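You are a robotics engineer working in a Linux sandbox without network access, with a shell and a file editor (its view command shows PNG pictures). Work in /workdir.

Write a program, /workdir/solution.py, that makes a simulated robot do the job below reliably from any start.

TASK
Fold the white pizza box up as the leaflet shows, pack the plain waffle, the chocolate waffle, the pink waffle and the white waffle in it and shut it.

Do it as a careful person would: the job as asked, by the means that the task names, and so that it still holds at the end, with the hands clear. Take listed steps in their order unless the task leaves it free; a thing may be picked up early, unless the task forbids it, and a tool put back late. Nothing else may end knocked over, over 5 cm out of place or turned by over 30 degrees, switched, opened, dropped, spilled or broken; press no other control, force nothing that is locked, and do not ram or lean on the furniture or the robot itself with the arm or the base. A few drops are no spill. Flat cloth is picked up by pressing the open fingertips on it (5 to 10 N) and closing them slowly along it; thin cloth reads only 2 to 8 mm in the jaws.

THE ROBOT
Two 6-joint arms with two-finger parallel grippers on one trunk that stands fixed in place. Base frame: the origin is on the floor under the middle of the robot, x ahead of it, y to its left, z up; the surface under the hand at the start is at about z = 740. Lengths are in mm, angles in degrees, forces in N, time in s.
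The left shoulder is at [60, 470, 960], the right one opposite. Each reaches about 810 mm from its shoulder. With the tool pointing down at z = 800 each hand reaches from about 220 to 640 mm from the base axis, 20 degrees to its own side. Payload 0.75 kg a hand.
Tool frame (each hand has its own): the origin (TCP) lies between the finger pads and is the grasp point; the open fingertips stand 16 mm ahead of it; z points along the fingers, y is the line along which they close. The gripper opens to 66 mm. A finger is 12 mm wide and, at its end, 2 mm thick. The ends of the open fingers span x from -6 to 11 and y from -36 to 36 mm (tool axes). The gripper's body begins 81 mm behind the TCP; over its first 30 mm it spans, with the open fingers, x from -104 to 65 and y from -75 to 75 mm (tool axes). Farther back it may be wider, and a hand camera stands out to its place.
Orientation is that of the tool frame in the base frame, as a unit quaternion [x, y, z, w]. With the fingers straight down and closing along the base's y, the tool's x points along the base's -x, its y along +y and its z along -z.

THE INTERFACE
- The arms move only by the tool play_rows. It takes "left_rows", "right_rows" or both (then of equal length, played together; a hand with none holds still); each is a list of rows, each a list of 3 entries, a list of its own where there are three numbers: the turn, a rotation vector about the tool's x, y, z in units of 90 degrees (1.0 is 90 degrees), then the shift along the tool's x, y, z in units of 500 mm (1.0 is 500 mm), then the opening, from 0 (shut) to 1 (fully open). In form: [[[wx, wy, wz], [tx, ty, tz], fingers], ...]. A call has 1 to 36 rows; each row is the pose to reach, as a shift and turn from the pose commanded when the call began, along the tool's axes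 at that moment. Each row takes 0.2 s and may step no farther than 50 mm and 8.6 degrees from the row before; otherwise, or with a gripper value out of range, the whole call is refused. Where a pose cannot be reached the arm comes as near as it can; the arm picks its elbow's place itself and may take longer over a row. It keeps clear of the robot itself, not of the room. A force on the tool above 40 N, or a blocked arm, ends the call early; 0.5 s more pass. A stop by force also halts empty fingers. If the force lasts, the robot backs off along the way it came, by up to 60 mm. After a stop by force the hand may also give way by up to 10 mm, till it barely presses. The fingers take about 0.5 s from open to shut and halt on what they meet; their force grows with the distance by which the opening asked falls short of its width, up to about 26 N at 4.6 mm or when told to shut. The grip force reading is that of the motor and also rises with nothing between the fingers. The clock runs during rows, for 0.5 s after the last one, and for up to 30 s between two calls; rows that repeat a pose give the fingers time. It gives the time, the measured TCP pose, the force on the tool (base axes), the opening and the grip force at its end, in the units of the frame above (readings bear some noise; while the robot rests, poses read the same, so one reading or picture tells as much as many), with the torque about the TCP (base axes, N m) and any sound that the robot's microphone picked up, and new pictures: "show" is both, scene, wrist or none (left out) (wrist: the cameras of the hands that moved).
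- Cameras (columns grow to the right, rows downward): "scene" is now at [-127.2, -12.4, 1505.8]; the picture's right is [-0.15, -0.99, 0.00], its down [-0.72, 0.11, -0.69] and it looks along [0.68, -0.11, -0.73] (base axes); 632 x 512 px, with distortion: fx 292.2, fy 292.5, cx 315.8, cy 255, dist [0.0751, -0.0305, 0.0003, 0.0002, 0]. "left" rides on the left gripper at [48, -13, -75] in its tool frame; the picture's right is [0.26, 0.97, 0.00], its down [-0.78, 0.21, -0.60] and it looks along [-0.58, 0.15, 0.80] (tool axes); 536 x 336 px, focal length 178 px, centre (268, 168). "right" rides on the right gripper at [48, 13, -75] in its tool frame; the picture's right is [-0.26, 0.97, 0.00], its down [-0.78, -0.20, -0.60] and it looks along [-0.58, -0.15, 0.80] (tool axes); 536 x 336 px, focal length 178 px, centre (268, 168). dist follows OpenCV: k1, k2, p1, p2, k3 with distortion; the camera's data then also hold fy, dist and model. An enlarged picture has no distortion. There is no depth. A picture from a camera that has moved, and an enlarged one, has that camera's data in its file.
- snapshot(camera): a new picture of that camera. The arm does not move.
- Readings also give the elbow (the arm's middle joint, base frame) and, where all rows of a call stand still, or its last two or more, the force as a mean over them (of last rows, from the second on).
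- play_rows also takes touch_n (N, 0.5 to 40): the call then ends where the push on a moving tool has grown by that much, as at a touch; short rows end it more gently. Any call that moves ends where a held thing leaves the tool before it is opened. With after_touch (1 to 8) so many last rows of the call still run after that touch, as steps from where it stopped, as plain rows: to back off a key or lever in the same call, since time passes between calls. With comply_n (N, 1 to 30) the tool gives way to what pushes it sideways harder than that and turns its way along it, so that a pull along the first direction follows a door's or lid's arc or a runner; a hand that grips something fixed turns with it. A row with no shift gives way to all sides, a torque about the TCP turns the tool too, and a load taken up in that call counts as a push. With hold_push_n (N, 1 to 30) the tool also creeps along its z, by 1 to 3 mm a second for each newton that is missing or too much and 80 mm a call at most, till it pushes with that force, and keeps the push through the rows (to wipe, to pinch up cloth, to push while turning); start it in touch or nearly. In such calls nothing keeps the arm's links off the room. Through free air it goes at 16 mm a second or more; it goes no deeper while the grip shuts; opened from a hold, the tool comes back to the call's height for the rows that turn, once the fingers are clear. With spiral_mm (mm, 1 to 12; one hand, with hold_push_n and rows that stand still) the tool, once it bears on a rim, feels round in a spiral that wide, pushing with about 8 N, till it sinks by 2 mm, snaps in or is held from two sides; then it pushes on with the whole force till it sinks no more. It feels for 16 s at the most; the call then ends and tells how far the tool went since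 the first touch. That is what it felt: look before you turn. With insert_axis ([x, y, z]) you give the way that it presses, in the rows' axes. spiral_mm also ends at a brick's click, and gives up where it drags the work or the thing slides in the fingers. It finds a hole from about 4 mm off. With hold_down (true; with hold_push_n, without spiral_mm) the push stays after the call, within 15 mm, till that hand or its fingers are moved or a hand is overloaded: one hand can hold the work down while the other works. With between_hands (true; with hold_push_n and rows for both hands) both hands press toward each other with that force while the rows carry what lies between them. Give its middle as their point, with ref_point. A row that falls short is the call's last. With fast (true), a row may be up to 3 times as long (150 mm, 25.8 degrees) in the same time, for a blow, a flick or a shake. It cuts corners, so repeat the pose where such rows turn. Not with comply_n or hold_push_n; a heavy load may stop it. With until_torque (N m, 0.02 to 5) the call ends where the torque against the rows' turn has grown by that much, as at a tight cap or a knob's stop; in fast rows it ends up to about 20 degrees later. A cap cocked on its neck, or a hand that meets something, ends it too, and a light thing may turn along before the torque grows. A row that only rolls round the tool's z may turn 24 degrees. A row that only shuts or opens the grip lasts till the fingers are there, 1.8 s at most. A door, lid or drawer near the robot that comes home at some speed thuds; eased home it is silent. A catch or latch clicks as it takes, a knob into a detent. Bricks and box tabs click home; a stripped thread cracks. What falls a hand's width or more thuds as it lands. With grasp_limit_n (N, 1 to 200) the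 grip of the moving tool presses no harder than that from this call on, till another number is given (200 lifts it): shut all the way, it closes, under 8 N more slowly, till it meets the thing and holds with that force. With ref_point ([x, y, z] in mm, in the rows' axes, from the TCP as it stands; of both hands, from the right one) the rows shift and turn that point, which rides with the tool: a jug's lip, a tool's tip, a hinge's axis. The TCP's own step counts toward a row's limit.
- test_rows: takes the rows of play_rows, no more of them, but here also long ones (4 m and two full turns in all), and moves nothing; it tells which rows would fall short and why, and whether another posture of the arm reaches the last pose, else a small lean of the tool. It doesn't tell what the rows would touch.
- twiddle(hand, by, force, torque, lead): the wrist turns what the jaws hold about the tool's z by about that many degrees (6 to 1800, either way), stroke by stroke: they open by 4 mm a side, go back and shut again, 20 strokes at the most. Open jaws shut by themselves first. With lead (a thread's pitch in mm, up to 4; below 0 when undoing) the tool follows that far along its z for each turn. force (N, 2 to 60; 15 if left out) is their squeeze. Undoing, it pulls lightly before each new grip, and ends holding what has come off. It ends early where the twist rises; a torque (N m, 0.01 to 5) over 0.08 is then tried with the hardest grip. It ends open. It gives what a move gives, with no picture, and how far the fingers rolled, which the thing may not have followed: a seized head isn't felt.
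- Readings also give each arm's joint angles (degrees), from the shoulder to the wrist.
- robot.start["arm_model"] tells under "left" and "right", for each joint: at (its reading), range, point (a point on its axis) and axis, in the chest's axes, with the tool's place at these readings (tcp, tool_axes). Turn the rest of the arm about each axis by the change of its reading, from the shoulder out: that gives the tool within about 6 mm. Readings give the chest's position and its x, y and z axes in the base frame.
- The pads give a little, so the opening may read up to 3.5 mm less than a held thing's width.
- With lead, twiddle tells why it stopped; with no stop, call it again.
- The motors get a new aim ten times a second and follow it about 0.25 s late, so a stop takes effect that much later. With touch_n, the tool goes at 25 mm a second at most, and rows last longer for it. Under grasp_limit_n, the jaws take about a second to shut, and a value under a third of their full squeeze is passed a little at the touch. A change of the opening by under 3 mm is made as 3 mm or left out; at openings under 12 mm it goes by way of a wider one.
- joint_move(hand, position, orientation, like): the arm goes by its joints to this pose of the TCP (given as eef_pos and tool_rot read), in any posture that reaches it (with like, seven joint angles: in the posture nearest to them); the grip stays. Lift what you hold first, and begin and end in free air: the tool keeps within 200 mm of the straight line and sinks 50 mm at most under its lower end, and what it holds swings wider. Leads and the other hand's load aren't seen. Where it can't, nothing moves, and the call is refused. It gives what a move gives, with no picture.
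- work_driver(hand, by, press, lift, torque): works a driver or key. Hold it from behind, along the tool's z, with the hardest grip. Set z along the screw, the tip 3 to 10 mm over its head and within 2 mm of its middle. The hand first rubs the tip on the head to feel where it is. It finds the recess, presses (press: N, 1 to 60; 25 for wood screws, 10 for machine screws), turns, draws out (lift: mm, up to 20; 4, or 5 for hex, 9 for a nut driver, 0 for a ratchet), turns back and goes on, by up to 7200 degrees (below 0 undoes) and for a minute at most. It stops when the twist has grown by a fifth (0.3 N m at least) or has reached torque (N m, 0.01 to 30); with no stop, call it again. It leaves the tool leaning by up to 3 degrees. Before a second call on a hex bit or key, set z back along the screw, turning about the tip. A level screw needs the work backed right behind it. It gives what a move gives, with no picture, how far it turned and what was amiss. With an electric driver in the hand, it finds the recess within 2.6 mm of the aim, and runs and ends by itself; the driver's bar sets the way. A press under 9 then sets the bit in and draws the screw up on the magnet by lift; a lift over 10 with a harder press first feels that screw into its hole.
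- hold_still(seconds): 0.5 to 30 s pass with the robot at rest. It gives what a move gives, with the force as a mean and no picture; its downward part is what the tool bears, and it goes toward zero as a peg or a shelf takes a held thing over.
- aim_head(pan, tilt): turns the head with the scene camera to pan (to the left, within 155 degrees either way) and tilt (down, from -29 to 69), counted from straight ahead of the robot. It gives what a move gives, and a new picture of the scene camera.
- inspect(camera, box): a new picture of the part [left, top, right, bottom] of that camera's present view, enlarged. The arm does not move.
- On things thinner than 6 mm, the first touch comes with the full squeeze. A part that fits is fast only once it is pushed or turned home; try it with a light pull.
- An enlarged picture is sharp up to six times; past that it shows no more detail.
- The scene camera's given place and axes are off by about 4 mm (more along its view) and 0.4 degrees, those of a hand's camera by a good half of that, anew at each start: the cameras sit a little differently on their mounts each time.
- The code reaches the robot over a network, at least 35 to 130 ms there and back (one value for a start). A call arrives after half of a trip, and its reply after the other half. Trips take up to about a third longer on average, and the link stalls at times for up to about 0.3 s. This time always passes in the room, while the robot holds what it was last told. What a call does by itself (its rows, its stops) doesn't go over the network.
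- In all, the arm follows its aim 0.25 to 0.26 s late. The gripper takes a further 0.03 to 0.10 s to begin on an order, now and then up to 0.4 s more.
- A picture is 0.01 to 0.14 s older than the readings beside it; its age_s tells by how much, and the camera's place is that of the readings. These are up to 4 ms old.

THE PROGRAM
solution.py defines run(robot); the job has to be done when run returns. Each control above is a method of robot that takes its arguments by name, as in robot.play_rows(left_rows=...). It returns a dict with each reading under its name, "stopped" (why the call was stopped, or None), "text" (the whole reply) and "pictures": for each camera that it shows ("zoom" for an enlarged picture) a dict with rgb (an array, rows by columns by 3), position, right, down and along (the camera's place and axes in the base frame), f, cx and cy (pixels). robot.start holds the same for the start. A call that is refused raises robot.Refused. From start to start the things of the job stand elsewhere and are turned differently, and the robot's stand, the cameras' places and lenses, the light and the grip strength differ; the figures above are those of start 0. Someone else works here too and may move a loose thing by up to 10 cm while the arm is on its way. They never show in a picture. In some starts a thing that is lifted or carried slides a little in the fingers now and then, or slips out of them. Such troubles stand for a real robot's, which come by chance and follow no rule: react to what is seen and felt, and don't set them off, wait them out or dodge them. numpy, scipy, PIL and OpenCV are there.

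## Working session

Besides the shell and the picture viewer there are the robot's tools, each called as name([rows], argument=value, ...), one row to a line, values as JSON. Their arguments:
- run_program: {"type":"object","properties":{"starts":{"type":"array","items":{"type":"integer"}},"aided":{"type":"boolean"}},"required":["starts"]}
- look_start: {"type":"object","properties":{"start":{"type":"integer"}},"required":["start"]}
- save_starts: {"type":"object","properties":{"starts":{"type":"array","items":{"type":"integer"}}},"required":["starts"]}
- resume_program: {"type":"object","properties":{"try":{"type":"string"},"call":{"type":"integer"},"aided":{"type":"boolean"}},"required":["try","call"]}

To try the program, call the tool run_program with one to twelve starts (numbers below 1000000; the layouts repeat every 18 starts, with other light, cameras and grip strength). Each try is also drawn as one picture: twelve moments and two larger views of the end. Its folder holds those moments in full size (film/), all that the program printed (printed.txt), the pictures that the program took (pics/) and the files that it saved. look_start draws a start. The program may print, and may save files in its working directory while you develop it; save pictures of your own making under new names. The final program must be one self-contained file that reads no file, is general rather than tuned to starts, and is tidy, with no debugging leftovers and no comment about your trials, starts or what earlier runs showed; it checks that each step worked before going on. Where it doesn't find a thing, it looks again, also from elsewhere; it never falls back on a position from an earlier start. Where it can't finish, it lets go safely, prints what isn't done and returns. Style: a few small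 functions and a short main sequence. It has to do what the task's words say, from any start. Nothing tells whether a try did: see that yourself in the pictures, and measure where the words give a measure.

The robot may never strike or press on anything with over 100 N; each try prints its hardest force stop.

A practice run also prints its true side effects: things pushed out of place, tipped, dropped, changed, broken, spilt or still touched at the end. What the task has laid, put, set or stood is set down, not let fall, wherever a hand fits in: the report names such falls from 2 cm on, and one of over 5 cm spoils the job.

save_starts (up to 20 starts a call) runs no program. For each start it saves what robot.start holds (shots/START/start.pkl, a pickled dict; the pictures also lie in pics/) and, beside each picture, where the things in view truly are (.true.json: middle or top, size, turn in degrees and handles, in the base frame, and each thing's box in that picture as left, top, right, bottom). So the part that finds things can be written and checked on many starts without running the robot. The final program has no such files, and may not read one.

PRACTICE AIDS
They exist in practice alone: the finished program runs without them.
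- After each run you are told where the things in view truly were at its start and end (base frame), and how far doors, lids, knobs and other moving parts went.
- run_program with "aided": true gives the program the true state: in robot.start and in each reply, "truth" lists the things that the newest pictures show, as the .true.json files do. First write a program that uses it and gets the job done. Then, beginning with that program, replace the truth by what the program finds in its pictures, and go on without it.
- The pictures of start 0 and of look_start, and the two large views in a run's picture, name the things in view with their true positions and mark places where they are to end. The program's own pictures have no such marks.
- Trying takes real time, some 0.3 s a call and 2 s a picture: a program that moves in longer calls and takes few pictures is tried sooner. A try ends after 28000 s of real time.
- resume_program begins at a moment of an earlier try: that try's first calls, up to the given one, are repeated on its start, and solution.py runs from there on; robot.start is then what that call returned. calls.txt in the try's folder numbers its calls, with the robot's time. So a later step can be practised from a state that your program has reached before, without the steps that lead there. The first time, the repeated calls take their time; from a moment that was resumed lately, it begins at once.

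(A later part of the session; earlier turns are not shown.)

```bash
cd /workdir && cat src/04*.py src/05*.py src/06*.py
```

```text
# ---------------------------------------------------------------- the arms

FLANGE = np.array([[0, 0, 1.0], [0, 1, 0], [-1, 0, 0]])
STIFFNESS = vec(2.0, 5.5, 4.0, 0.7, 2.7, 0.5) * 1000 * np.radians(1)    # of the joints, N mm per square degree
OPEN = 66.0
FREE = np.zeros(3)


def fingertip(finger=0, width=0.0):
    """The middle of a finger's end in the tool frame; finger is -1 or 1, or 0 for both when shut."""
    return vec(2.5, finger * width / 2, 14.8)


def droop(R):
    """How far the lowest corner of a finger's end lies under that end's middle."""
    return 5 * abs(R[2, 0]) + 1.2 * abs(R[2, 1])


def strides(a, b):
    """How many rows it takes from one pose to another."""
    return int(max(np.linalg.norm(b[0] - a[0]) / 45, np.linalg.norm(spin_of(a[1].T @ b[1])) / 8)) + 1


def between(a, b, t):
    return a[0] + t * (b[0] - a[0]), a[1] @ spin(t * spin_of(a[1].T @ b[1])), b[2]


class Arm:
    """One arm. Its motors' joint angles give the true pose once `error` is known."""

    def __init__(self, name, start):
        self.name = name
        self.side = 1 if name == "right" else -1
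        self.shoulder = vec(60, -470 * self.side, 960)
        self.error = np.zeros(18)    # joint offsets; shift and tilt of the shoulder; shift and turn of the camera
        self.caution = 0    # further room to leave to the robot's body
        self.read(start)
        self.told = self.motor_pose(self.q)
        self.aim = (*self.pose(), self.width, FREE)
        camera, (p, R) = View(start["pictures"][name]), self.told
        self.mount = R.T @ (camera.place - p), R.T @ camera.axes

    def read(self, reply):
        get = lambda key: reply[f"{self.name}_{key}"]
        angles = np.delete(get("joint angles"), 2)
        q = self.motor_joints(vec(*get("eef_pos")), Rotation.from_quat(get("tool_rot")).as_matrix(), angles)
        self.q = angles if q is None else q
        self.force, self.width = vec(*get("ft_force")), min(max(get("gripper_width"), 0), OPEN)

    def motor_pose(self, q):
        upper = turn(UP, self.side * q[0]) @ turn(Y, q[1])
        fore = upper @ turn(Y, q[2] - 90)
        R = fore @ turn(X, self.side * q[3]) @ turn(Y, q[4]) @ turn(X, self.side * q[5]) @ FLANGE
        return self.shoulder + upper @ vec(60, 0, 300) + 300 * fore[:, 0] + 200 * R[:, 2], R

    def motor_joints(self, p, R, like):
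        wrist = p - 200 * R[:, 2] - self.shoulder
        span, upper, fore = np.linalg.norm(wrist), np.hypot(60, 300), 300
        if span > upper + fore - 1:
            return None
        rise = bearing((np.hypot(*wrist[:2]), wrist[2]))
        corner = lambda a, b: np.degrees(np.arccos((a * a + span * span - b * b) / (2 * a * span)))
        lift, pitch = bearing((60, 300)) - rise - corner(upper, fore), corner(fore, upper) - rise
        M = (turn(UP, bearing(wrist)) @ turn(Y, pitch)).T @ R @ FLANGE.T
        bend = np.degrees(np.arccos(np.clip(M[0, 0], -1, 1)))
        twist, roll = self.side * bearing((-M[2, 0], M[1, 0])), self.side * bearing((M[0, 2], M[0, 1]))
        arm = self.side * bearing(wrist), lift, pitch + 90 - lift
        both = vec(*arm, twist, bend, roll), vec(*arm, wrap(twist + 180), -bend, wrap(roll + 180))
        return min(both, key=lambda q: np.abs(q - like)[3:5].sum())

    def pose(self, q=None, error=None):
        """The true pose of the tool at these motor angles."""
        e = self.error if error is None else error
        p, R = self.motor_pose((self.q if q is None else q) + e[:6])
        tilt = spin(e[9:12])
        return self.shoulder + e[6:9] + tilt @ (p - self.shoulder), tilt @ R

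    def joints(self, p, R, like=vec(0, 0, 90, 0, 60, 0)):
        """The motor angles for a true pose, or None where the arm cannot take it."""
        back = spin(self.error[9:12]).T
        q = self.motor_joints(self.shoulder + back @ (p - self.shoulder - self.error[6:9]), back @ R, like)
        if q is None or q[1] > 68 or q[2] < 20 or q[4] > 122 or np.abs(q[[3, 5]]).max() > 168:
            return None
        return q - self.error[:6]

    def camera(self, view, q=None, error=None):
        """A picture of the hand's camera, seen from where that camera truly is."""
        e = self.error if error is None else error
        p, R = self.pose(q, e)
        return view.seen_from(p + R @ (self.mount[0] + e[12:15]), R @ self.mount[1] @ spin(e[15:]))

    def yielding(self, q):
        """How far each joint sags under the arm's weight, and the play that its friction leaves."""
        fore = turn(Y, q[1] + q[2] - 90)
        hand = 1.025 * (fore @ turn(X, q[3]) @ turn(Y, q[4]))[0, 0]
        elbow = 4.25 * fore[0, 0] + hand
        shoulder = elbow + 7.0 * np.sin(np.radians(q[1] + 11.3))
        return (vec(0, 0.125 * shoulder + 0.042, 0.251 * elbow - 0.572, 0, 0.11 * hand, 0),
                vec(0.122, 0.261 + 0.066 * shoulder, 0.729 - 0.082 * elbow, 0.17, 0.19, 0.156))

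    def levers(self, q):
        """How far the fingertips go for a degree of each joint."""
        tips = np.array([p + R @ fingertip() for p, R in map(self.motor_pose, q + np.eye(7, 6) * 0.1)])
        return (tips[:6] - tips[6]) / 0.1

    def bracing(self, q, push):
        """How far beyond these angles the joints have to be asked for the fingertips to give this push."""
        return self.levers(q) @ push / STIFFNESS if push.any() else 0

    def above(self, p, R, height, inward):
        """A place that high over p and at least that far toward the shoulder, where the hand can be turned so."""
        for back in range(inward, 200, 10):
            place = p + height * UP + back * unit((self.shoulder - p) * (0.6, 1, 0))
            q = self.joints(place, R)
            if q is not None and q[2] > 30:
                return place
        raise Trouble(f"the {self.name} arm cannot reach over {p.round()}")

    def tip(self):
        p, R = self.pose()
        return p + R @ fingertip()

    def lag(self):
        return self.aim[0] + self.aim[1] @ fingertip() - self.tip()

    def lacking(self):
        """The further push that would make up for the fingertips' lag."""
        levers = self.levers(self.q)
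        return np.linalg.solve(levers.T @ (levers / STIFFNESS[:, None]), self.lag())

    def orders(self, steps):
        """The poses to ask of the motors for these true poses: each beyond the joints' sag and play."""
        q = self.q
        sag, play = self.yielding(q)
        asked = self.motor_joints(*self.told, q)
        lead = np.clip((asked + sag - q) / play, -1, 1) if asked is not None else 0
        orders = []
        for p, R, width, push in steps:
            before, q = q, self.joints(p, R, q)
            if q is None:
                raise Trouble(f"the {self.name} arm cannot reach {p.round()}")
            sag, play = self.yielding(q)
            q = q + self.bracing(q, push)
            lead = np.clip(lead + (q - before) / 0.12, -1, 1)
            relief = np.interp(-push[2], (8, 20), (1, 0.5))    # pushing down takes the weight off the gears
            orders.append((*self.motor_pose(q - sag + relief * lead * play), width))
        return orders

    def rows(self, orders):
        p0, R0 = self.told
        return [[(spin_of(R0.T @ R) / 90).tolist(), (R0.T @ (p - p0) / 500).tolist(), width / OPEN] for p, R, width in orders]

    def steps(self, *waypoints, pace=25):
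        """Waypoints (place, orientation, opening, push; None keeps it) cut into steps of `pace` mm at the most."""
        steps, last = [], self.aim
        for waypoint in waypoints:
            goal = [old if new is None else new for old, new in zip(last, (*waypoint, None, None, None, None))]
            swing = spin_of(last[1].T @ goal[1])
            count = int(max(np.linalg.norm(goal[0] - last[0]) / pace, np.linalg.norm(swing) / min(5, pace),
                            np.linalg.norm(goal[3] - last[3]) / 8) + 0.999)
            width = last[2] if last[2] > 0 else min(self.width, goal[2])
            for t in np.arange(1, max(count, 1) + 1) / max(count, 1):
                steps.append((last[0] + t * (goal[0] - last[0]), last[1] @ spin(t * swing),
                              float(width + t * (goal[2] - width)), last[3] + t * (goal[3] - last[3])))
            last = goal
        return steps


class Rig:
    """The robot with its two arms and its head."""

    def __init__(self, robot):
        self.robot = robot
        self.arms = self.left, self.right = Arm("left", robot.start), Arm("right", robot.start)
        self.scene = View(robot.start["pictures"]["scene"])
        self.head_error = np.zeros((2, 3))    # shift and turn of the scene camera, in its own axes
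        self.white = np.ones(3)    # the colour of the card in this light
        self.clear = -np.inf    # the y from which the table is free of waffles
        self.ceiling = TABLE    # the height from which hands pass over the card
        self.clicks = 0

    def other(self, arm):
        return self.left if arm is self.right else self.right

    def call(self, control, **arguments):
        try:
            reply = getattr(self.robot, control)(**arguments)
        except self.robot.Refused as refusal:
            raise Trouble(str(refusal)) from None
        for arm in self.arms if "left_eef_pos" in reply else ():
            arm.read(reply)
        self.clicks += reply.get("heard", "").count("click")
        return reply

    def check(self, reply):
        """After a stop the motors hold the arms where they are."""
        if reply["stopped"] or "out of reach" in reply["text"]:
            for arm in self.arms:
                arm.told, arm.aim = arm.motor_pose(arm.q - arm.yielding(arm.q)[0]), (*arm.pose(), arm.aim[2], FREE)
                arm.caution = min(arm.caution + 4 * ("robot's body" in reply["text"]), 12)
            reason = reply["stopped"] or "a pose is out of reach"
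            raise (Slip if "left the tool" in reason else Trouble)(reason)

    def jump(self, arm, p, R):
        """Goes through free air by the joints."""
        q = arm.joints(p, R)
        if q is None:
            raise Trouble(f"the {arm.name} arm cannot reach {p.round()}")
        told = arm.motor_pose(q - arm.yielding(q)[0])
        reply = self.call("joint_move", hand=arm.name, position=told[0].tolist(),
                          orientation=Rotation.from_matrix(told[1]).as_quat().tolist(), like=np.insert(q, 2, 0).tolist())
        arm.told, arm.aim = told, (p, R, arm.aim[2], FREE)
        self.check(reply)

    def play(self, paths, **options):
        """Plays the steps of one arm or both."""
        length = max(map(len, paths.values()))
        paths = {arm: (path + path[-1:] * length)[:length] for arm, path in paths.items()}
        orders = {arm: [(*arm.told, 0)] + arm.orders(path) for arm, path in paths.items()}
        cuts = [max(strides(*each[k:k + 2]) for each in orders.values()) for k in range(length)]
        ticks = [(k, (n + 1) / count) for k, count in enumerate(cuts) for n in range(count)]
        for first in range(0, len(ticks), 36):
            part = ticks[first:first + 36]
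            asked = {arm: [between(*each[k:k + 2], t) for k, t in part] for arm, each in orders.items()}
            reply = self.call("play_rows", **{arm.name + "_rows": arm.rows(each) for arm, each in asked.items()}, **options)
            for arm, path in paths.items():
                arm.told, arm.aim = asked[arm][-1][:2], path[part[-1][0]]
            self.check(reply)

    def move(self, arm, *waypoints, pace=25, **options):
        self.play({arm: arm.steps(*waypoints, pace=pace)}, **options)

    def grip(self, arm, width, force=200):
        """Moves the fingers alone."""
        reply = self.call("play_rows", **{arm.name + "_rows": [[[0, 0, 0], [0, 0, 0], width / OPEN]] * 2}, grasp_limit_n=force)
        arm.aim = (*arm.aim[:2], width, arm.aim[3])
        self.check(reply)

    def glance(self, arm):
        return arm.camera(View(self.call("snapshot", camera=arm.name)["pictures"][arm.name]))

    def face(self, pan, tilt):
        self.scene = View(self.call("aim_head", pan=pan, tilt=tilt)["pictures"]["scene"])

    def zoom(self, points, margin=8):
        """An enlarged scene picture that holds these points."""
        pixels = self.scene.pixel(np.asarray(points))
        box = np.r_[np.maximum(pixels.min(0) - margin, 0), np.minimum(pixels.max(0) + margin, self.scene.size)]
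        view = View(self.call("inspect", camera="scene", box=[int(v) for v in box])["pictures"]["zoom"])
        return view.nudged((self.head_error @ self.scene.axes.T).ravel())


# ---------------------------------------------------------------- the box as hinged panels

def mirrored(half):
    return half + [(-x, y) for x, y in half[::-1]]


# name: the panel it hangs on, a point of the crease, the way out from the crease, and the corners on the flat blank
PANELS = {
    "floor": (None, (0, 79), (0, -1), mirrored([(106.5, -79), (106.5, 79)])),
    "front": ("floor", (0, -79), (0, -1), mirrored([(108, -129), (108, -79)])),
    "ledge": ("front", (0, -129), (0, -1), mirrored([(104, -135.5), (104, -129)])),
    "liner": ("ledge", (0, -135.5), (0, -1), mirrored([(101.5, -183.5), (104, -135.5)])),
    "back": ("floor", (0, 79), (0, 1), mirrored([(107, 79), (107, 129.3)])),
    "lid": ("back", (0, 129.3), (0, 1), mirrored([(102.4, 129.3), (102.4, 277.2)])),
    "flap": ("lid", (0, 277.2), (0, 1), mirrored([(97.5, 277.2), (86, 317.8)])),
}
for hand, s in (("right ", 1), ("left ", -1)):
    for name, parent, crease, outward, corners in (
            ("side", "floor", (106.5, 0), (1, 0), [(106.5, -75.7), (157, -75.7), (157, 75.7), (106.5, 75.7)]),
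            ("front ear", hand + "side", (125, -75.7), (0, -1),
             [(110, -75.7), (110, -135.4), (145, -135.4), (155, -115.4), (155, -75.7)]),
            ("back ear", hand + "side", (125, 75.7), (0, 1), [(110, 75.7), (155, 75.7), (155, 113), (145, 133), (110, 133)]),
            ("wing", "lid", (102.4, 218), (1, 0),
             [(102.4, 136), (110, 137), (120, 143), (132, 158), (144.5, 182), (144.5, 254), (102.4, 270)])):
        PANELS[hand + name] = (parent, (s * crease[0], crease[1]), (s * outward[0], outward[1]),
                               [(s * x, y) for x, y in corners[::s]])
LOCKED = {"front": 90, "ledge": 80, "liner": 100, "left side": 89, "right side": 89, "left front ear": 88, "right front ear": 88}


class Box:
    """Where the box stands (x, y, yaw) and how far each panel is folded; the floor's fold is its tilt off the table."""

    def __init__(self, pose, **folds):
        self.pose = vec(*pose)
        self.folds = dict.fromkeys(PANELS, 0.0) | folds

    def frame(self, name="floor"):
        """The turn and shift that take a panel from the flat blank to where it is."""
        if name is None:
            return turn(UP, self.pose[2]), vec(*self.pose[:2], TABLE)
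        parent, crease, outward, _ = PANELS[name]
        (R, t), pivot = self.frame(parent), vec(*crease, CARD / 2)
        fold = turn((outward[1], -outward[0], 0), self.folds[name])
        return R @ fold, t + R @ (pivot - fold @ pivot)

    def point(self, points, name="floor"):
        R, t = self.frame(name)
        return np.asarray(points, float) @ R.T + t

    def way(self, direction, name="floor"):
        return self.frame(name)[0] @ direction

    def crease(self, name, along=0):
        """A point of a panel's crease, the way out along the unfolded panel, and the way that it folds."""
        parent, at, outward, _ = PANELS[name]
        out, up = self.way(vec(*outward, 0), parent), self.way(UP, parent)
        return self.point((*at, CARD / 2), parent) + along * np.cross(out, up), out, up

    def rims(self):
        return np.concatenate([self.point(RIMS[name][0][::3], name) for name in PANELS])

    def folded(self, **folds):
        return Box(self.pose, **self.folds | folds)

    def locked(self):
        return self.folds["ledge"] == LOCKED["ledge"]

    def on_lid(self):
        """The box tipped back until its lid lies flat."""
        return self.folded(floor=self.folds["back"], lid=0)

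    def rests(self):
        """The ways that the box may lie."""
        return [self.folded(floor=0)] + [self.on_lid()] * int(15 < self.folds["back"] < 60)

    def changed(self, names, by):
        """The box shifted and turned by the first three numbers, the named panels folded on by the others."""
        return Box(self.pose + by[:3], **self.folds | {name: self.folds[name] + d for name, d in zip(names, by[3:])})

    def pale(self, eye, rays):
        """Which rays from the eye end on a face of the card, not on a cut edge, in a slot or beside the box."""
        nearest, pale = np.full(len(rays), np.inf), np.zeros(len(rays), bool)
        for name, (normals, bounds, covered) in SOLIDS.items():
            R, t = self.frame(name)
            start, ways = R.T @ (eye - t), rays @ R
            rate = ways @ normals.T + 1e-12
            meet = (bounds - normals @ start) / rate
            entry = np.where(rate < 0, meet, -np.inf)
            depth = entry.max(1)
            hit = (depth < np.where(rate > 0, meet, np.inf).min(1)) & (depth < nearest) & (depth > 0)
            x, y, _ = (start + depth[:, None] * ways).T
            slot = (name == "floor") & (np.abs(np.abs(x) - 59) < 18) & (np.abs(y + 72.35) < 2.35)
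            nearest[hit], pale[hit] = depth[hit], (covered[entry.argmax(1)] & ~slot)[hit]
        return pale


def solid(name):
    """The planes that bound a panel, and which of them are covered with paper."""
    corners = np.array(PANELS[name][3], float)
    sides = np.roll(corners, -1, 0) - corners
    outward = unit(sides[:, ::-1] * (1, -1))
    joined = [any(cv2.pointPolygonTest(np.float32(other[3]), tuple(point), False) > 0 for other in PANELS.values())
              for point in corners + sides / 2 + outward]
    return (np.vstack([np.column_stack([outward, np.zeros(len(corners))]), UP, -UP]),
            np.r_[(outward * corners).sum(1), CARD, 0], np.array(joined + [True, True]))


def both_rims(name):
    """Points on the rims of both faces of a panel, and the directions along the rims."""
    parts = [rim(np.array(PANELS[name][3], float))] + [rim(slot, 3) for slot in SLOTS if name == "floor"]
    points, along, _ = map(np.concatenate, zip(*parts))
    return np.vstack([points, points - CARD * UP]), np.vstack([along, along])


SOLIDS = {name: solid(name) for name in PANELS}
RIMS = {name: both_rims(name) for name in PANELS}


def outline(view, box, names=PANELS):
    """The rim points where pale card should end in the picture: panel by panel, and their pixels and ways out."""
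    owner = np.concatenate([[name] * len(RIMS[name][0]) for name in names])
    flat = np.concatenate([RIMS[name][0] for name in names])
    points = np.concatenate([box.point(RIMS[name][0], name) for name in names])
    along = np.concatenate([RIMS[name][1] @ box.frame(name)[0].T for name in names])
    rays = points - view.place
    aside = np.cross(along, unit(rays))
    before, beyond = (box.pale(view.place, rays + step * unit(aside)) for step in (-0.4, 0.4))
    at, across = view.normals(points, along, np.where(before[:, None], aside, -aside))
    past_robot = view.place[0] + rays[:, 0] / rays[:, 2] * (PLATFORM[1] - view.place[2]) > PLATFORM[0] + 8
    keep = (before != beyond) & view.shows(at) & (np.linalg.norm(aside, axis=1) > 0.3) & past_robot
    return owner[keep], flat[keep], at[keep], across[keep]


def contrast(view, at, across, span=1.5):
    fall = sample(view.paleness, at - span * across) - sample(view.paleness, at + span * across)
    return np.clip(fall / 0.2, 0, 1)


def placed_on(box, owner, flat):
    points = np.empty_like(flat)
    for name in set(owner):
        points[owner == name] = box.point(flat[owner == name], name)
    return points


def riders(name):
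    """A panel and all that hang on it."""
    return [name] + [far for near, panel in PANELS.items() if panel[0] == name for far in riders(near)]


def scan_folds(view, box, guesses, inertia=0):
    """The guess at some folds, the first of them nearest the floor, under which their edges are best seen."""
    def support(guess):
        _, _, at, across = outline(view, box.folded(**guess), riders(next(iter(guess))))
        return (contrast(view, at, across) - 0.3).sum() - inertia * sum(abs(guess[name] - box.folds[name]) for name in guess)
    return max(guesses, key=support)


def scan_pose(view, box, shift, yaw):
    """The pose within these bounds at which the box's edges are best seen."""
    owner, flat, at, across = outline(view, box)
    points = (placed_on(box, owner, flat) - (*box.pose[:2], 0))[::3]
    shifts = np.array([(x, y, 0) for x, y in product(np.arange(-shift, shift + 1, 4.0), repeat=2)])

    def support(by):
        moved = points @ turn(UP, by).T + (*box.pose[:2], 0) + shifts[:, None]
        scores = contrast(view, view.pixel(moved), across[::3] @ turn(UP, by)[:2, :2], 3.5).sum(1)
        return scores.max(), (*shifts[scores.argmax(), :2], by)
    return box.pose + max(map(support, np.arange(-yaw, yaw + 0.1, 1.5)))[1]


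def fit_box(view, box, names, reaches):
    """The box that best lies on the picture's edges if these panels may move, and the share of its edges seen there."""
    guess = box
    for reach in reaches:
        owner, flat, at, across = outline(view, box)
        found, ok = view.edges(at, across, reach, view.paleness)
        if ok.sum() < 20:
            return box, 0
        so_far = np.array([box.folds[name] - guess.folds[name] for name in names])

        def residuals(by):
            points = placed_on(box.changed(names, by), owner[ok], flat[ok])
            return np.r_[misses(view, points, found[ok], across[ok]), (by[3:] + so_far) / 6]
        fit = least_squares(residuals, np.zeros(3 + len(names)), loss="soft_l1" if reach > 3 else "cauchy", f_scale=0.6,
                            max_nfev=8)
        box = box.changed(names, fit.x)
    return box, (np.abs(fit.fun[:ok.sum()]) < 1.2).sum() / len(at)


def recognised(view, box, guesses, shift, yaw):
    """The box as the picture shows it, within these bounds of its last pose, and the share of its edges that agree."""
    seen, _ = fit_box(view, Box(scan_pose(view, box, shift, yaw), **box.folds), (), (5, 3))
    if box.folds["floor"]:
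        seen.folds |= scan_folds(view, seen, [{"floor": angle, "back": angle} for angle in range(16, 60, 2)])
    if guesses:
        seen.folds |= scan_folds(view, seen, guesses)
    settled = ["ledge", "lid", *(LOCKED if seen.locked() else ())]    # these change only with a guess
    bent = [name for name, (parent, *_) in PANELS.items()
            if name not in settled and (abs(seen.folds[name]) > 3 or seen.folds.get(parent, 0) > 20)]
    for name in bent:
        span = 30 if "ear" in name and seen.folds[name] < 30 else 15
        seen.folds |= scan_folds(view, seen, [{name: seen.folds[name] + by} for by in range(-span, span + 1, 3)], 0.15)
    return fit_box(view, seen, bent, (2.5, 2))


def sighting(rig, box, guesses, shift, yaw):
    view = rig.zoom(np.vstack([each.rims() for each in box.rests() + [box.folded(**guess) for guess in guesses]]), 12 + shift / 2)
    return max((recognised(view, rest, guesses, shift, yaw) for rest in box.rests()), key=lambda seen: seen[1])


def look(rig, box, guesses=()):
    """Brings the box up to date from a picture; the guesses are for panels that have just been moved."""
    park(rig)
    best = lambda *sightings: max(sightings, key=lambda seen: seen[1])
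    seen, share = sighting(rig, box, guesses, 16, 6)
    if share < 0.75:
        seen, share = best((seen, share), sighting(rig, seen, guesses, 8, 3))
    for viewpoint in VIEWPOINTS:
        if share < 0.6:
            rig.face(*viewpoint)
            seen, share = best((seen, share), sighting(rig, sighting(rig, box, guesses, 140, 36)[0], guesses, 8, 3))
    if share < 0.5:
        raise Trouble("the box cannot be made out")
    box.pose, box.folds = seen.pose, seen.folds
    rig.ceiling = max(rest.rims()[:, 2].max() for rest in box.rests()) + 25


# ---------------------------------------------------------------- measuring the robot against the blank

VIEWPOINTS = [(0.0, 55.0), (-18.0, 48.0), (18.0, 62.0)]
SIGHTS = [(-110, 120, 10, 0, 0), (110, 110, 25, 20, 45), (0, 150, 15, -30, -50),
          (-60, 100, 30, 35, -80), (70, 100, 25, -35, 80), (20, 130, 5, 0, 20)]
LIKELY_ERROR = np.r_[[3.0] * 6, [8.0] * 3, [0.4] * 3, [2.5] * 3, [0.3] * 3]


def park(rig):
    for arm in rig.arms:
        place = vec(290, -400 * arm.side, 1010)
        if np.linalg.norm(arm.aim[0] - place) > 1:
            rig.jump(arm, place, leaning(15 * arm.side, 10))


def fingers_in(view):
    """Where the dark fingers hide the picture of a hand's camera."""
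    dark = (cv2.GaussianBlur(view.rgb, (0, 0), 1).max(2) < 0.42 * np.percentile(view.rgb, 90)).astype(np.uint8)
    dark[:100] = 0
    return cv2.dilate(cv2.morphologyEx(dark, cv2.MORPH_OPEN, np.ones((7, 7))), np.ones((13, 13)))


def sighted_rim(view, pose, span):
    """The blank's edges as found by a camera that may be turned by `span` from its given axes."""
    edge, hidden = rim_at(pose), fingers_in(view)
    at, across = view.normals(*edge)
    near = view.shows(at, -20)
    rays = (edge[0][near] - view.place) @ view.axes
    grid = np.stack(np.meshgrid(*[np.arange(-span, span + 0.1)] * 3), -1).reshape(-1, 3)
    turned = rays @ spin(grid)
    at = turned[..., :2] / np.maximum(turned[..., 2:], 1) * view.focal + view.centre
    light = gaussian_filter(view.light, 1.3)
    drop = np.clip(sample(light, at - 2.5 * across[near]) - sample(light, at + 2.5 * across[near]), -0.3, 0.3)
    nudge = np.r_[0, 0, 0, view.axes @ grid[(drop * view.shows(at) * (sample(hidden, at) == 0)).sum(1).argmax()]]
    for reach in (7, 4, 2.5, 2):
        at, across = view.nudged(nudge).normals(*edge)
        found, ok = view.edges(at, across, reach)
        ok &= sample(hidden, at) == 0
        seen = edge[0][ok], found[ok], across[ok]
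        fit = least_squares(lambda n: np.r_[misses(view.nudged(n), *seen), n * ([0.03] * 3 + [0.1] * 3)], nudge,
                            loss="cauchy", f_scale=max(0.4, reach / 5))
        nudge = fit.x
    return seen, (np.abs(fit.fun) < 0.8).sum()


def fit_arm(arm, sights):
    """Sets the arm's error to what best explains its pictures; gives the share of edge points that agree."""
    def residuals(error, scale):
        off = np.concatenate([misses(arm.camera(view, q, error), *seen) for view, q, seen in sights])
        return np.r_[np.sign(off) * scale * np.sqrt(np.log1p((off / scale) ** 2)), 0.5 * error / LIKELY_ERROR]
    for scale in (3, 0.5):
        fit = least_squares(residuals, arm.error, x_scale=LIKELY_ERROR, args=(scale,), max_nfev=30)
        arm.error = fit.x
    return np.mean(np.abs(fit.fun) < 0.56)


def show_blank(rig, arm, pose, aside, height, lean, swing, roll):
    """A picture of the blank from the hand's camera, and the motor angles that go with it."""
    p = placed(pose, (0, 66, height)) + (-70, aside - 40 * arm.side, 0)
    R = leaning(bearing(p - arm.shoulder) + swing, lean, roll)
    while arm.joints(p, R) is None or arm.joints(p, R)[2] < 50:
        p[:2] += 20 * unit(arm.shoulder - p)[:2]
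    rig.jump(arm, p, R)
    rig.call("hold_still", seconds=0.5)
    return rig.glance(arm), arm.q


def calibrate(arm, pose, shots):
    """Tells whether one error of the arm explains all its pictures of the blank."""
    for span in (7, 4, 1):
        matches = [(view, q, *sighted_rim(arm.camera(view, q), pose, span)) for view, q in shots]
        sights = [match[:3] for match in matches if match[3] > 60]
        if len(sights) < 4:
            return False
        agreement = fit_arm(arm, sights)
    return agreement > 0.75


def fit_head(view, pose):
    """The blank's pose and the camera's nudge that best explain a picture, and the share of the outline that agrees."""
    best = np.r_[pose, np.zeros(6)]
    for reach in (5, 3, 2):
        at, across = view.nudged(best[3:]).normals(*rim_at(best[:3]))
        found, ok = view.edges(at, across, reach)
        fit = least_squares(lambda v: np.r_[misses(view.nudged(v[3:]), placed(v[:3], BLANK_RIM[0][ok]), found[ok], across[ok]),
                                            v[3:] * ([0.25] * 3 + [3] * 3)], best, loss="cauchy", f_scale=reach / 5)
        best = fit.x
    return best[:3], best[3:], (np.abs(fit.fun[:-6]) < 1.2).sum() / len(at)


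def survey(rig):
    """Finds the flat blank, and corrects the scene camera by the blank's known size."""
    for viewpoint in VIEWPOINTS:
        rig.face(*viewpoint)
        pose = fit_rim(rig.scene, rough_blank(rig.scene), (3, 2))
        view = rig.zoom(rim_at(pose)[0])
        pose, nudge, share = fit_head(view, fit_rim(view, pose, (8, 4, 2)))
        if share > 0.6:
            rig.head_error = nudge.reshape(2, 3) @ rig.scene.axes
            return Box(pose)
    raise Trouble("the flat box cannot be found")


def set_up(rig):
    """Finds the box and measures both arms against it, again if it was moved meanwhile."""
    park(rig)
    box = survey(rig)
    rig.white = np.median(rig.scene.from_above(*(c + np.arange(-40.0, 40) for c in box.pose[:2]), TABLE + CARD), (0, 1))
    look(rig, box)
    for arm in rig.arms:
        for varied in (1, -1, 0.6, -0.6):
            before, arm.error = box.pose, np.zeros(18)
            shots = [show_blank(rig, arm, before, aside * varied, *rest) for aside, *rest in SIGHTS]
            look(rig, box)
            if np.abs(box.pose - before).max() < 1.5 and calibrate(arm, before, shots):
                break
        else:
            raise Trouble(f"the {arm.name} arm cannot be measured")
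    return box
```

```bash
cd /workdir && cat src/07*.py src/08*.py
```

```text
# ---------------------------------------------------------------- choosing how a hand comes at its work

HAND = np.array([(0, 52, -97, 24), (0, -52, -97, 24), (0, 0, -105, 38), (-72, 0, -100, 34),
                 (46, 0, -92, 22), (-30, 0, -140, 40), (0, 0, -150, 40), (0, 0, -200, 42)], float)
SLANTS = [vec(x, y, 1) for x, y in product(np.tan(np.radians(np.arange(-44, 45, 11))), repeat=2) if np.hypot(x, y) < 1.1]


def bulk(arm, q, p, R, width=0, push=None):
    """The hand and the forearm as balls (x, y, z, radius)."""
    upper = turn(UP, arm.side * q[0]) @ turn(Y, q[1])
    elbow, wrist = arm.shoulder + upper @ vec(60, 0, 300), p - 200 * R[:, 2]
    hand = np.vstack([HAND, (0, width / 2, -55, 28), (0, -width / 2, -55, 28)])
    forearm = [(*(wrist + t * (elbow - wrist)), 40) for t in (0.2, 0.4, 0.6)]
    return np.vstack([np.column_stack([p + hand[:, :3] @ R.T, hand[:, 3]]), forearm])


def bulk_along(arm, poses):
    return np.vstack([bulk(arm, arm.joints(*pose[:2]), *pose[:2]) for pose in poses])


def gap(balls, others):
    return (np.linalg.norm(balls[:, None, :3] - others[:, :3], axis=2) - balls[:, 3:] - others[:, 3]).min()


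def awkwardness(arm, poses, card=None, other=None, room=18):
    """How hard the poses are on the arm, and how near they bring it to the robot, the table, the card and the other arm."""
    joints = [arm.joints(p, R) for p, R, *_ in poses]
    if any(q is None for q in joints):
        return np.inf
    low, high = np.min(joints, 0), np.abs(joints).max(0)
    balls = np.vstack([bulk(arm, q, *pose[:2]) for pose, q in zip(poses, joints)])
    asked = np.vstack([bulk(arm, q, *arm.motor_pose(q), *pose[2:]) for pose, q in zip(poses, joints)])
    spare = (np.linalg.norm(np.maximum(asked[:, [0, 2]] - PLATFORM, 0), axis=1) - asked[:, 3]).min() - room - arm.caution
    height = balls[:, 2] - balls[:, 3] - TABLE
    wanting = [3 * (22 - low[4]), 62 - low[2], high[5] - 130, high[3] - 90, high[4] - 105,
               -4 * spare, -20 * (spare + 8), 4 * (15 - height.min())]
    if card is not None:
        offsets = (balls[:, None, :3] - card) ** 2
        astray = offsets[..., :2].sum(2).min(1) > 60 ** 2    # beside the box other things may lie
        wanting += [3 * (8 - (np.sqrt(offsets.sum(2).min(1)) - balls[:, 3]).min()), 3 * (40 - height[astray].min(initial=40))]
    if other is not None:
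        wanting.append(2 * (35 - gap(balls, other)))
    return np.maximum(wanting, 0).sum()


def cheapest(options):
    """Of options (cost, ...), the one that costs least."""
    return min(options, key=lambda option: option[0])


def feasible(option):
    if option[0] > 200:
        raise Trouble("there is no way for the hand to get there")
    return option[1:]


def easiest(choices, cost):
    return feasible(cheapest((cost(*choice), *choice) for choice in choices))


def tip_at(point, R):
    """The pose with the shut fingertips at a point, or as low as they come over the card there."""
    return vec(*point[:2], max(point[2], TABLE + CARD + droop(R))) - R @ fingertip(), R


def approach(arm, box, points, behind=None, other=None, room=18):
    """The cost and the poses of the shut hand along points, leaning by the vectors `behind` (degrees) if it can."""
    card, each = box.rims(), np.arange(len(points))
    keys = np.unique(np.linspace(0, each[-1], 4).round().astype(int))

    def cost(k, slant, closing):
        upright = 0.25 * np.degrees(np.arccos(unit(slant)[2]))
        back = 0 if behind is None else sum(max(0, np.linalg.norm(b) - np.degrees(np.arctan(slant @ unit(b))))
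                                           for b in behind[k] if b.any())
        return upright + back + awkwardness(arm, [tip_at(points[k], attitude(-slant, closing))], card, other, room)

    def course(closing):
        chosen = np.array([min(SLANTS, key=lambda slant: cost(k, slant, closing)) for k in keys])
        slants = np.column_stack([np.interp(each, keys, part) for part in chosen.T])
        return (max(cost(k, slants[k], closing) for k in each),
                [tip_at(point, attitude(-slant, closing)) for point, slant in zip(points, slants)])
    return cheapest(course(box.way(d, None)) for d in (X, -X, Y, -Y))


def pin(arm, box, points, other):
    """The cost and the pose of pressing shut fingertips on one of these points, out of the other arm's way."""
    options = [approach(arm, box, [point], other=other, room=36) for point in points]
    return cheapest((cost + 3 * k, poses[0]) for k, (cost, poses) in enumerate(options))


# ---------------------------------------------------------------- basic moves

NEAR, FAR = 435, 385    # how far ahead the box stands for work on its near and on its far half
PACKING = (370, -62)


def come_down(rig, arm, p, R, width, height=65):
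    """Brings the hand from its own side over a pose and lowers it there, the last millimetres slowly."""
    height = max(height, rig.ceiling - p[2])
    rig.jump(arm, arm.above(p, R, height + 55, 60), R)
    rig.move(arm, (arm.above(p, R, height, 0), R, width), (), (p + 8 * UP,), pace=14)
    rig.move(arm, (p + UP,), (p,), pace=3)


def rise(rig, arm):
    p, R, *_ = arm.aim
    height = max(65, rig.ceiling - p[2])
    rig.move(arm, (None, None, None, FREE), (p + 5 * UP,), (arm.above(p, R, 65, 0),), (arm.above(p, R, height, 0),),
             (arm.above(p, R, height + 40, 50),), pace=20)


def press(rig, arm, force):
    """Pushes down with about this force; the joints' friction adds a few newtons to the reading."""
    push = max(0.5 * force, -arm.aim[3][2])
    for _ in range(3):
        rig.move(arm, (None, None, None, -push * UP), (), pace=2)
        if arm.lag()[2] > 12:
            raise Trouble("there is nothing under the fingers")
        missing = force + 4 - arm.force[2]
        if abs(missing) < 3:
            break
        push = np.clip(push + 0.8 * missing, 0.2 * force, 1.4 * force)


def carry(rig, paths, most=6):
    """Leads the hands through steps against a springy load, pushing harder where they lag; backs out of a jam."""
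    extra, held = dict.fromkeys(paths, FREE), {arm: arm.aim for arm in rig.arms}
    for first in range(1, max(map(len, paths.values())) + 3, 3):
        part = {arm: [path[min(k, len(path) - 1)] for k in range(first, first + 3)] for arm, path in paths.items()}
        part = {arm: [(p, R, width, push + extra[arm]) for p, R, width, push in part[arm]] for arm in paths}
        try:
            rig.play({arm: arm.steps(*part[arm], pace=12) for arm in paths})
            if max(np.hypot(*arm.force[:2]) for arm in paths) > 21:
                raise Trouble("the card has jammed")
        except Slip:
            rig.play({arm: arm.steps(part[arm][-1] if arm in paths else held[arm], pace=12) for arm in rig.arms})
        except Trouble:
            rig.play({arm: arm.steps(*[(*step[:3], FREE) for step in path[:first][::-1]], pace=12) for arm, path in paths.items()})
            raise
        for arm in paths:
            extra[arm] = capped(extra[arm] + 0.6 * arm.lacking(), most)


def let_go(rig):
    """Takes the hands off the work, back along their fingers, and parks them."""
    for arm in sorted(rig.arms, key=lambda arm: -arm.width):
        p, R = arm.pose()
        if p[2] < TABLE + 200:
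            with suppress(Trouble):
                rig.move(arm, (p, R, None, FREE))
                for width in (min(arm.width + 14, OPEN), OPEN) if arm.width > 1 else ():
                    rig.grip(arm, width)
            with suppress(Trouble):
                rig.move(arm, (p - 30 * R[:, 2], R), pace=10)
            with suppress(Trouble):
                rise(rig, arm)
    with suppress(Trouble):
        park(rig)


def achieve(rig, box, goal, done, act, guesses=(), tries=4):
    """Acts and looks until the goal is seen to be met; `act` is told how often it has been tried."""
    for tried in range(tries):
        if done():
            return
        try:
            act(tried)
        except Trouble:
            let_go(rig)
        look(rig, box, guesses)
    if not done():
        raise Trouble(f"could not {goal}")


def standing(box):
    return [name for name in ("left side", "right side", "front") if box.folds[name] > 66]


def tow(rig, box, goal):
    """Takes a standing wall between the fingers and draws the box by it to a goal (x, y, yaw, tilt of the floor)."""
    change = vec(*(goal[:2] - box.pose[:2]), wrap(goal[2] - box.pose[2]), goal[3] - box.folds["floor"])
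    count = int(max(np.abs(change * (1, 1, 2.5, 4)).max() / 10, 1)) + 1
    stages = [box.changed(["floor"], change * t) for t in np.linspace(0, 1, count)]

    def poses(name, along, aside, finger, stages):
        for stage in stages:
            crease, out, up = stage.crease(name, along)
            yield crease + 36 * up - 3 * (name == "front") * out, turn(out, aside) @ attitude(-up, finger * out)

    def cost(arm, name, along, aside, finger):
        first, *others, last = poses(name, along, aside, finger, stages[:-1:5] + stages[-1:])
        return (awkwardness(arm, [(*first, 46), *others, (*last, 32)]) + 0.3 * abs(aside) + 0.2 * abs(along)
                + 3 * min(box.folds[name] - 85, 0) + 2 * abs(change[3]) * (name != "front"))
    arm, *stance = easiest(product(rig.arms, standing(box), (0, 30, -30), range(-40, 41, 10), (-1, 1)), cost)
    path, (_, out, up) = list(poses(*stance, stages)), box.crease(stance[0])
    over = path[0][0] + 42 * polar(box.folds[stance[0]])[0] * out
    come_down(rig, arm, over + 35 * up, path[0][1], 38, 30)
    rig.move(arm, (over,), (), pace=6)
    rig.move(arm, (*path[0], 0), (), (), (), grasp_limit_n=200)
    if not 0.8 < arm.width < 12:
        raise Trouble("the wall is not between the fingers")
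    try:
        rig.move(arm, *path, (), pace=10)
    finally:
        p, R = arm.pose()
        box.pose = stages[np.argmin([np.linalg.norm(p - at) + np.linalg.norm(spin_of(R.T @ S)) for at, S in path])].pose
    rig.grip(arm, 32)
    rig.move(arm, (path[-1][0] + 35 * stages[-1].way(UP),), pace=10)
    rise(rig, arm)


def bring(rig, box, goal, tries=4):
    def there():
        return np.all(np.abs(vec(*(goal[:2] - box.pose[:2]), wrap(goal[2] - box.pose[2]), goal[3] - box.folds["floor"])) < (18, 18, 6, 10))
    achieve(rig, box, "move the box", lambda: there() or not standing(box), lambda _: tow(rig, box, goal), tries=tries)


def lid_is_left(box):
    return box.way(Y)[1] > 0


def station(rig, box, name):
    """Where the arms can best work on a panel, with all the card clear of the waffles."""
    far = name == "flap" or name.startswith("right" if lid_is_left(box) else "left")
    ahead = FAR if far else NEAR - 15 * (name == "liner")
    if not lid_is_left(box):
        aside = max(125, rig.clear + 328)
        pose = ahead, aside, 180 + 0.4 * (aside - 120) * (name == "liner")
    elif box.folds["front"] > 80:
        pose = ahead, max(PACKING[1], rig.clear + 95), 0
    else:
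        pose = ahead - 30, max(20, rig.clear + 197), 0
    return vec(*pose, box.rests()[-1].folds["floor"])


def to_station(rig, box, name):
    with suppress(Trouble):
        bring(rig, box, station(rig, box, name), 2)
```

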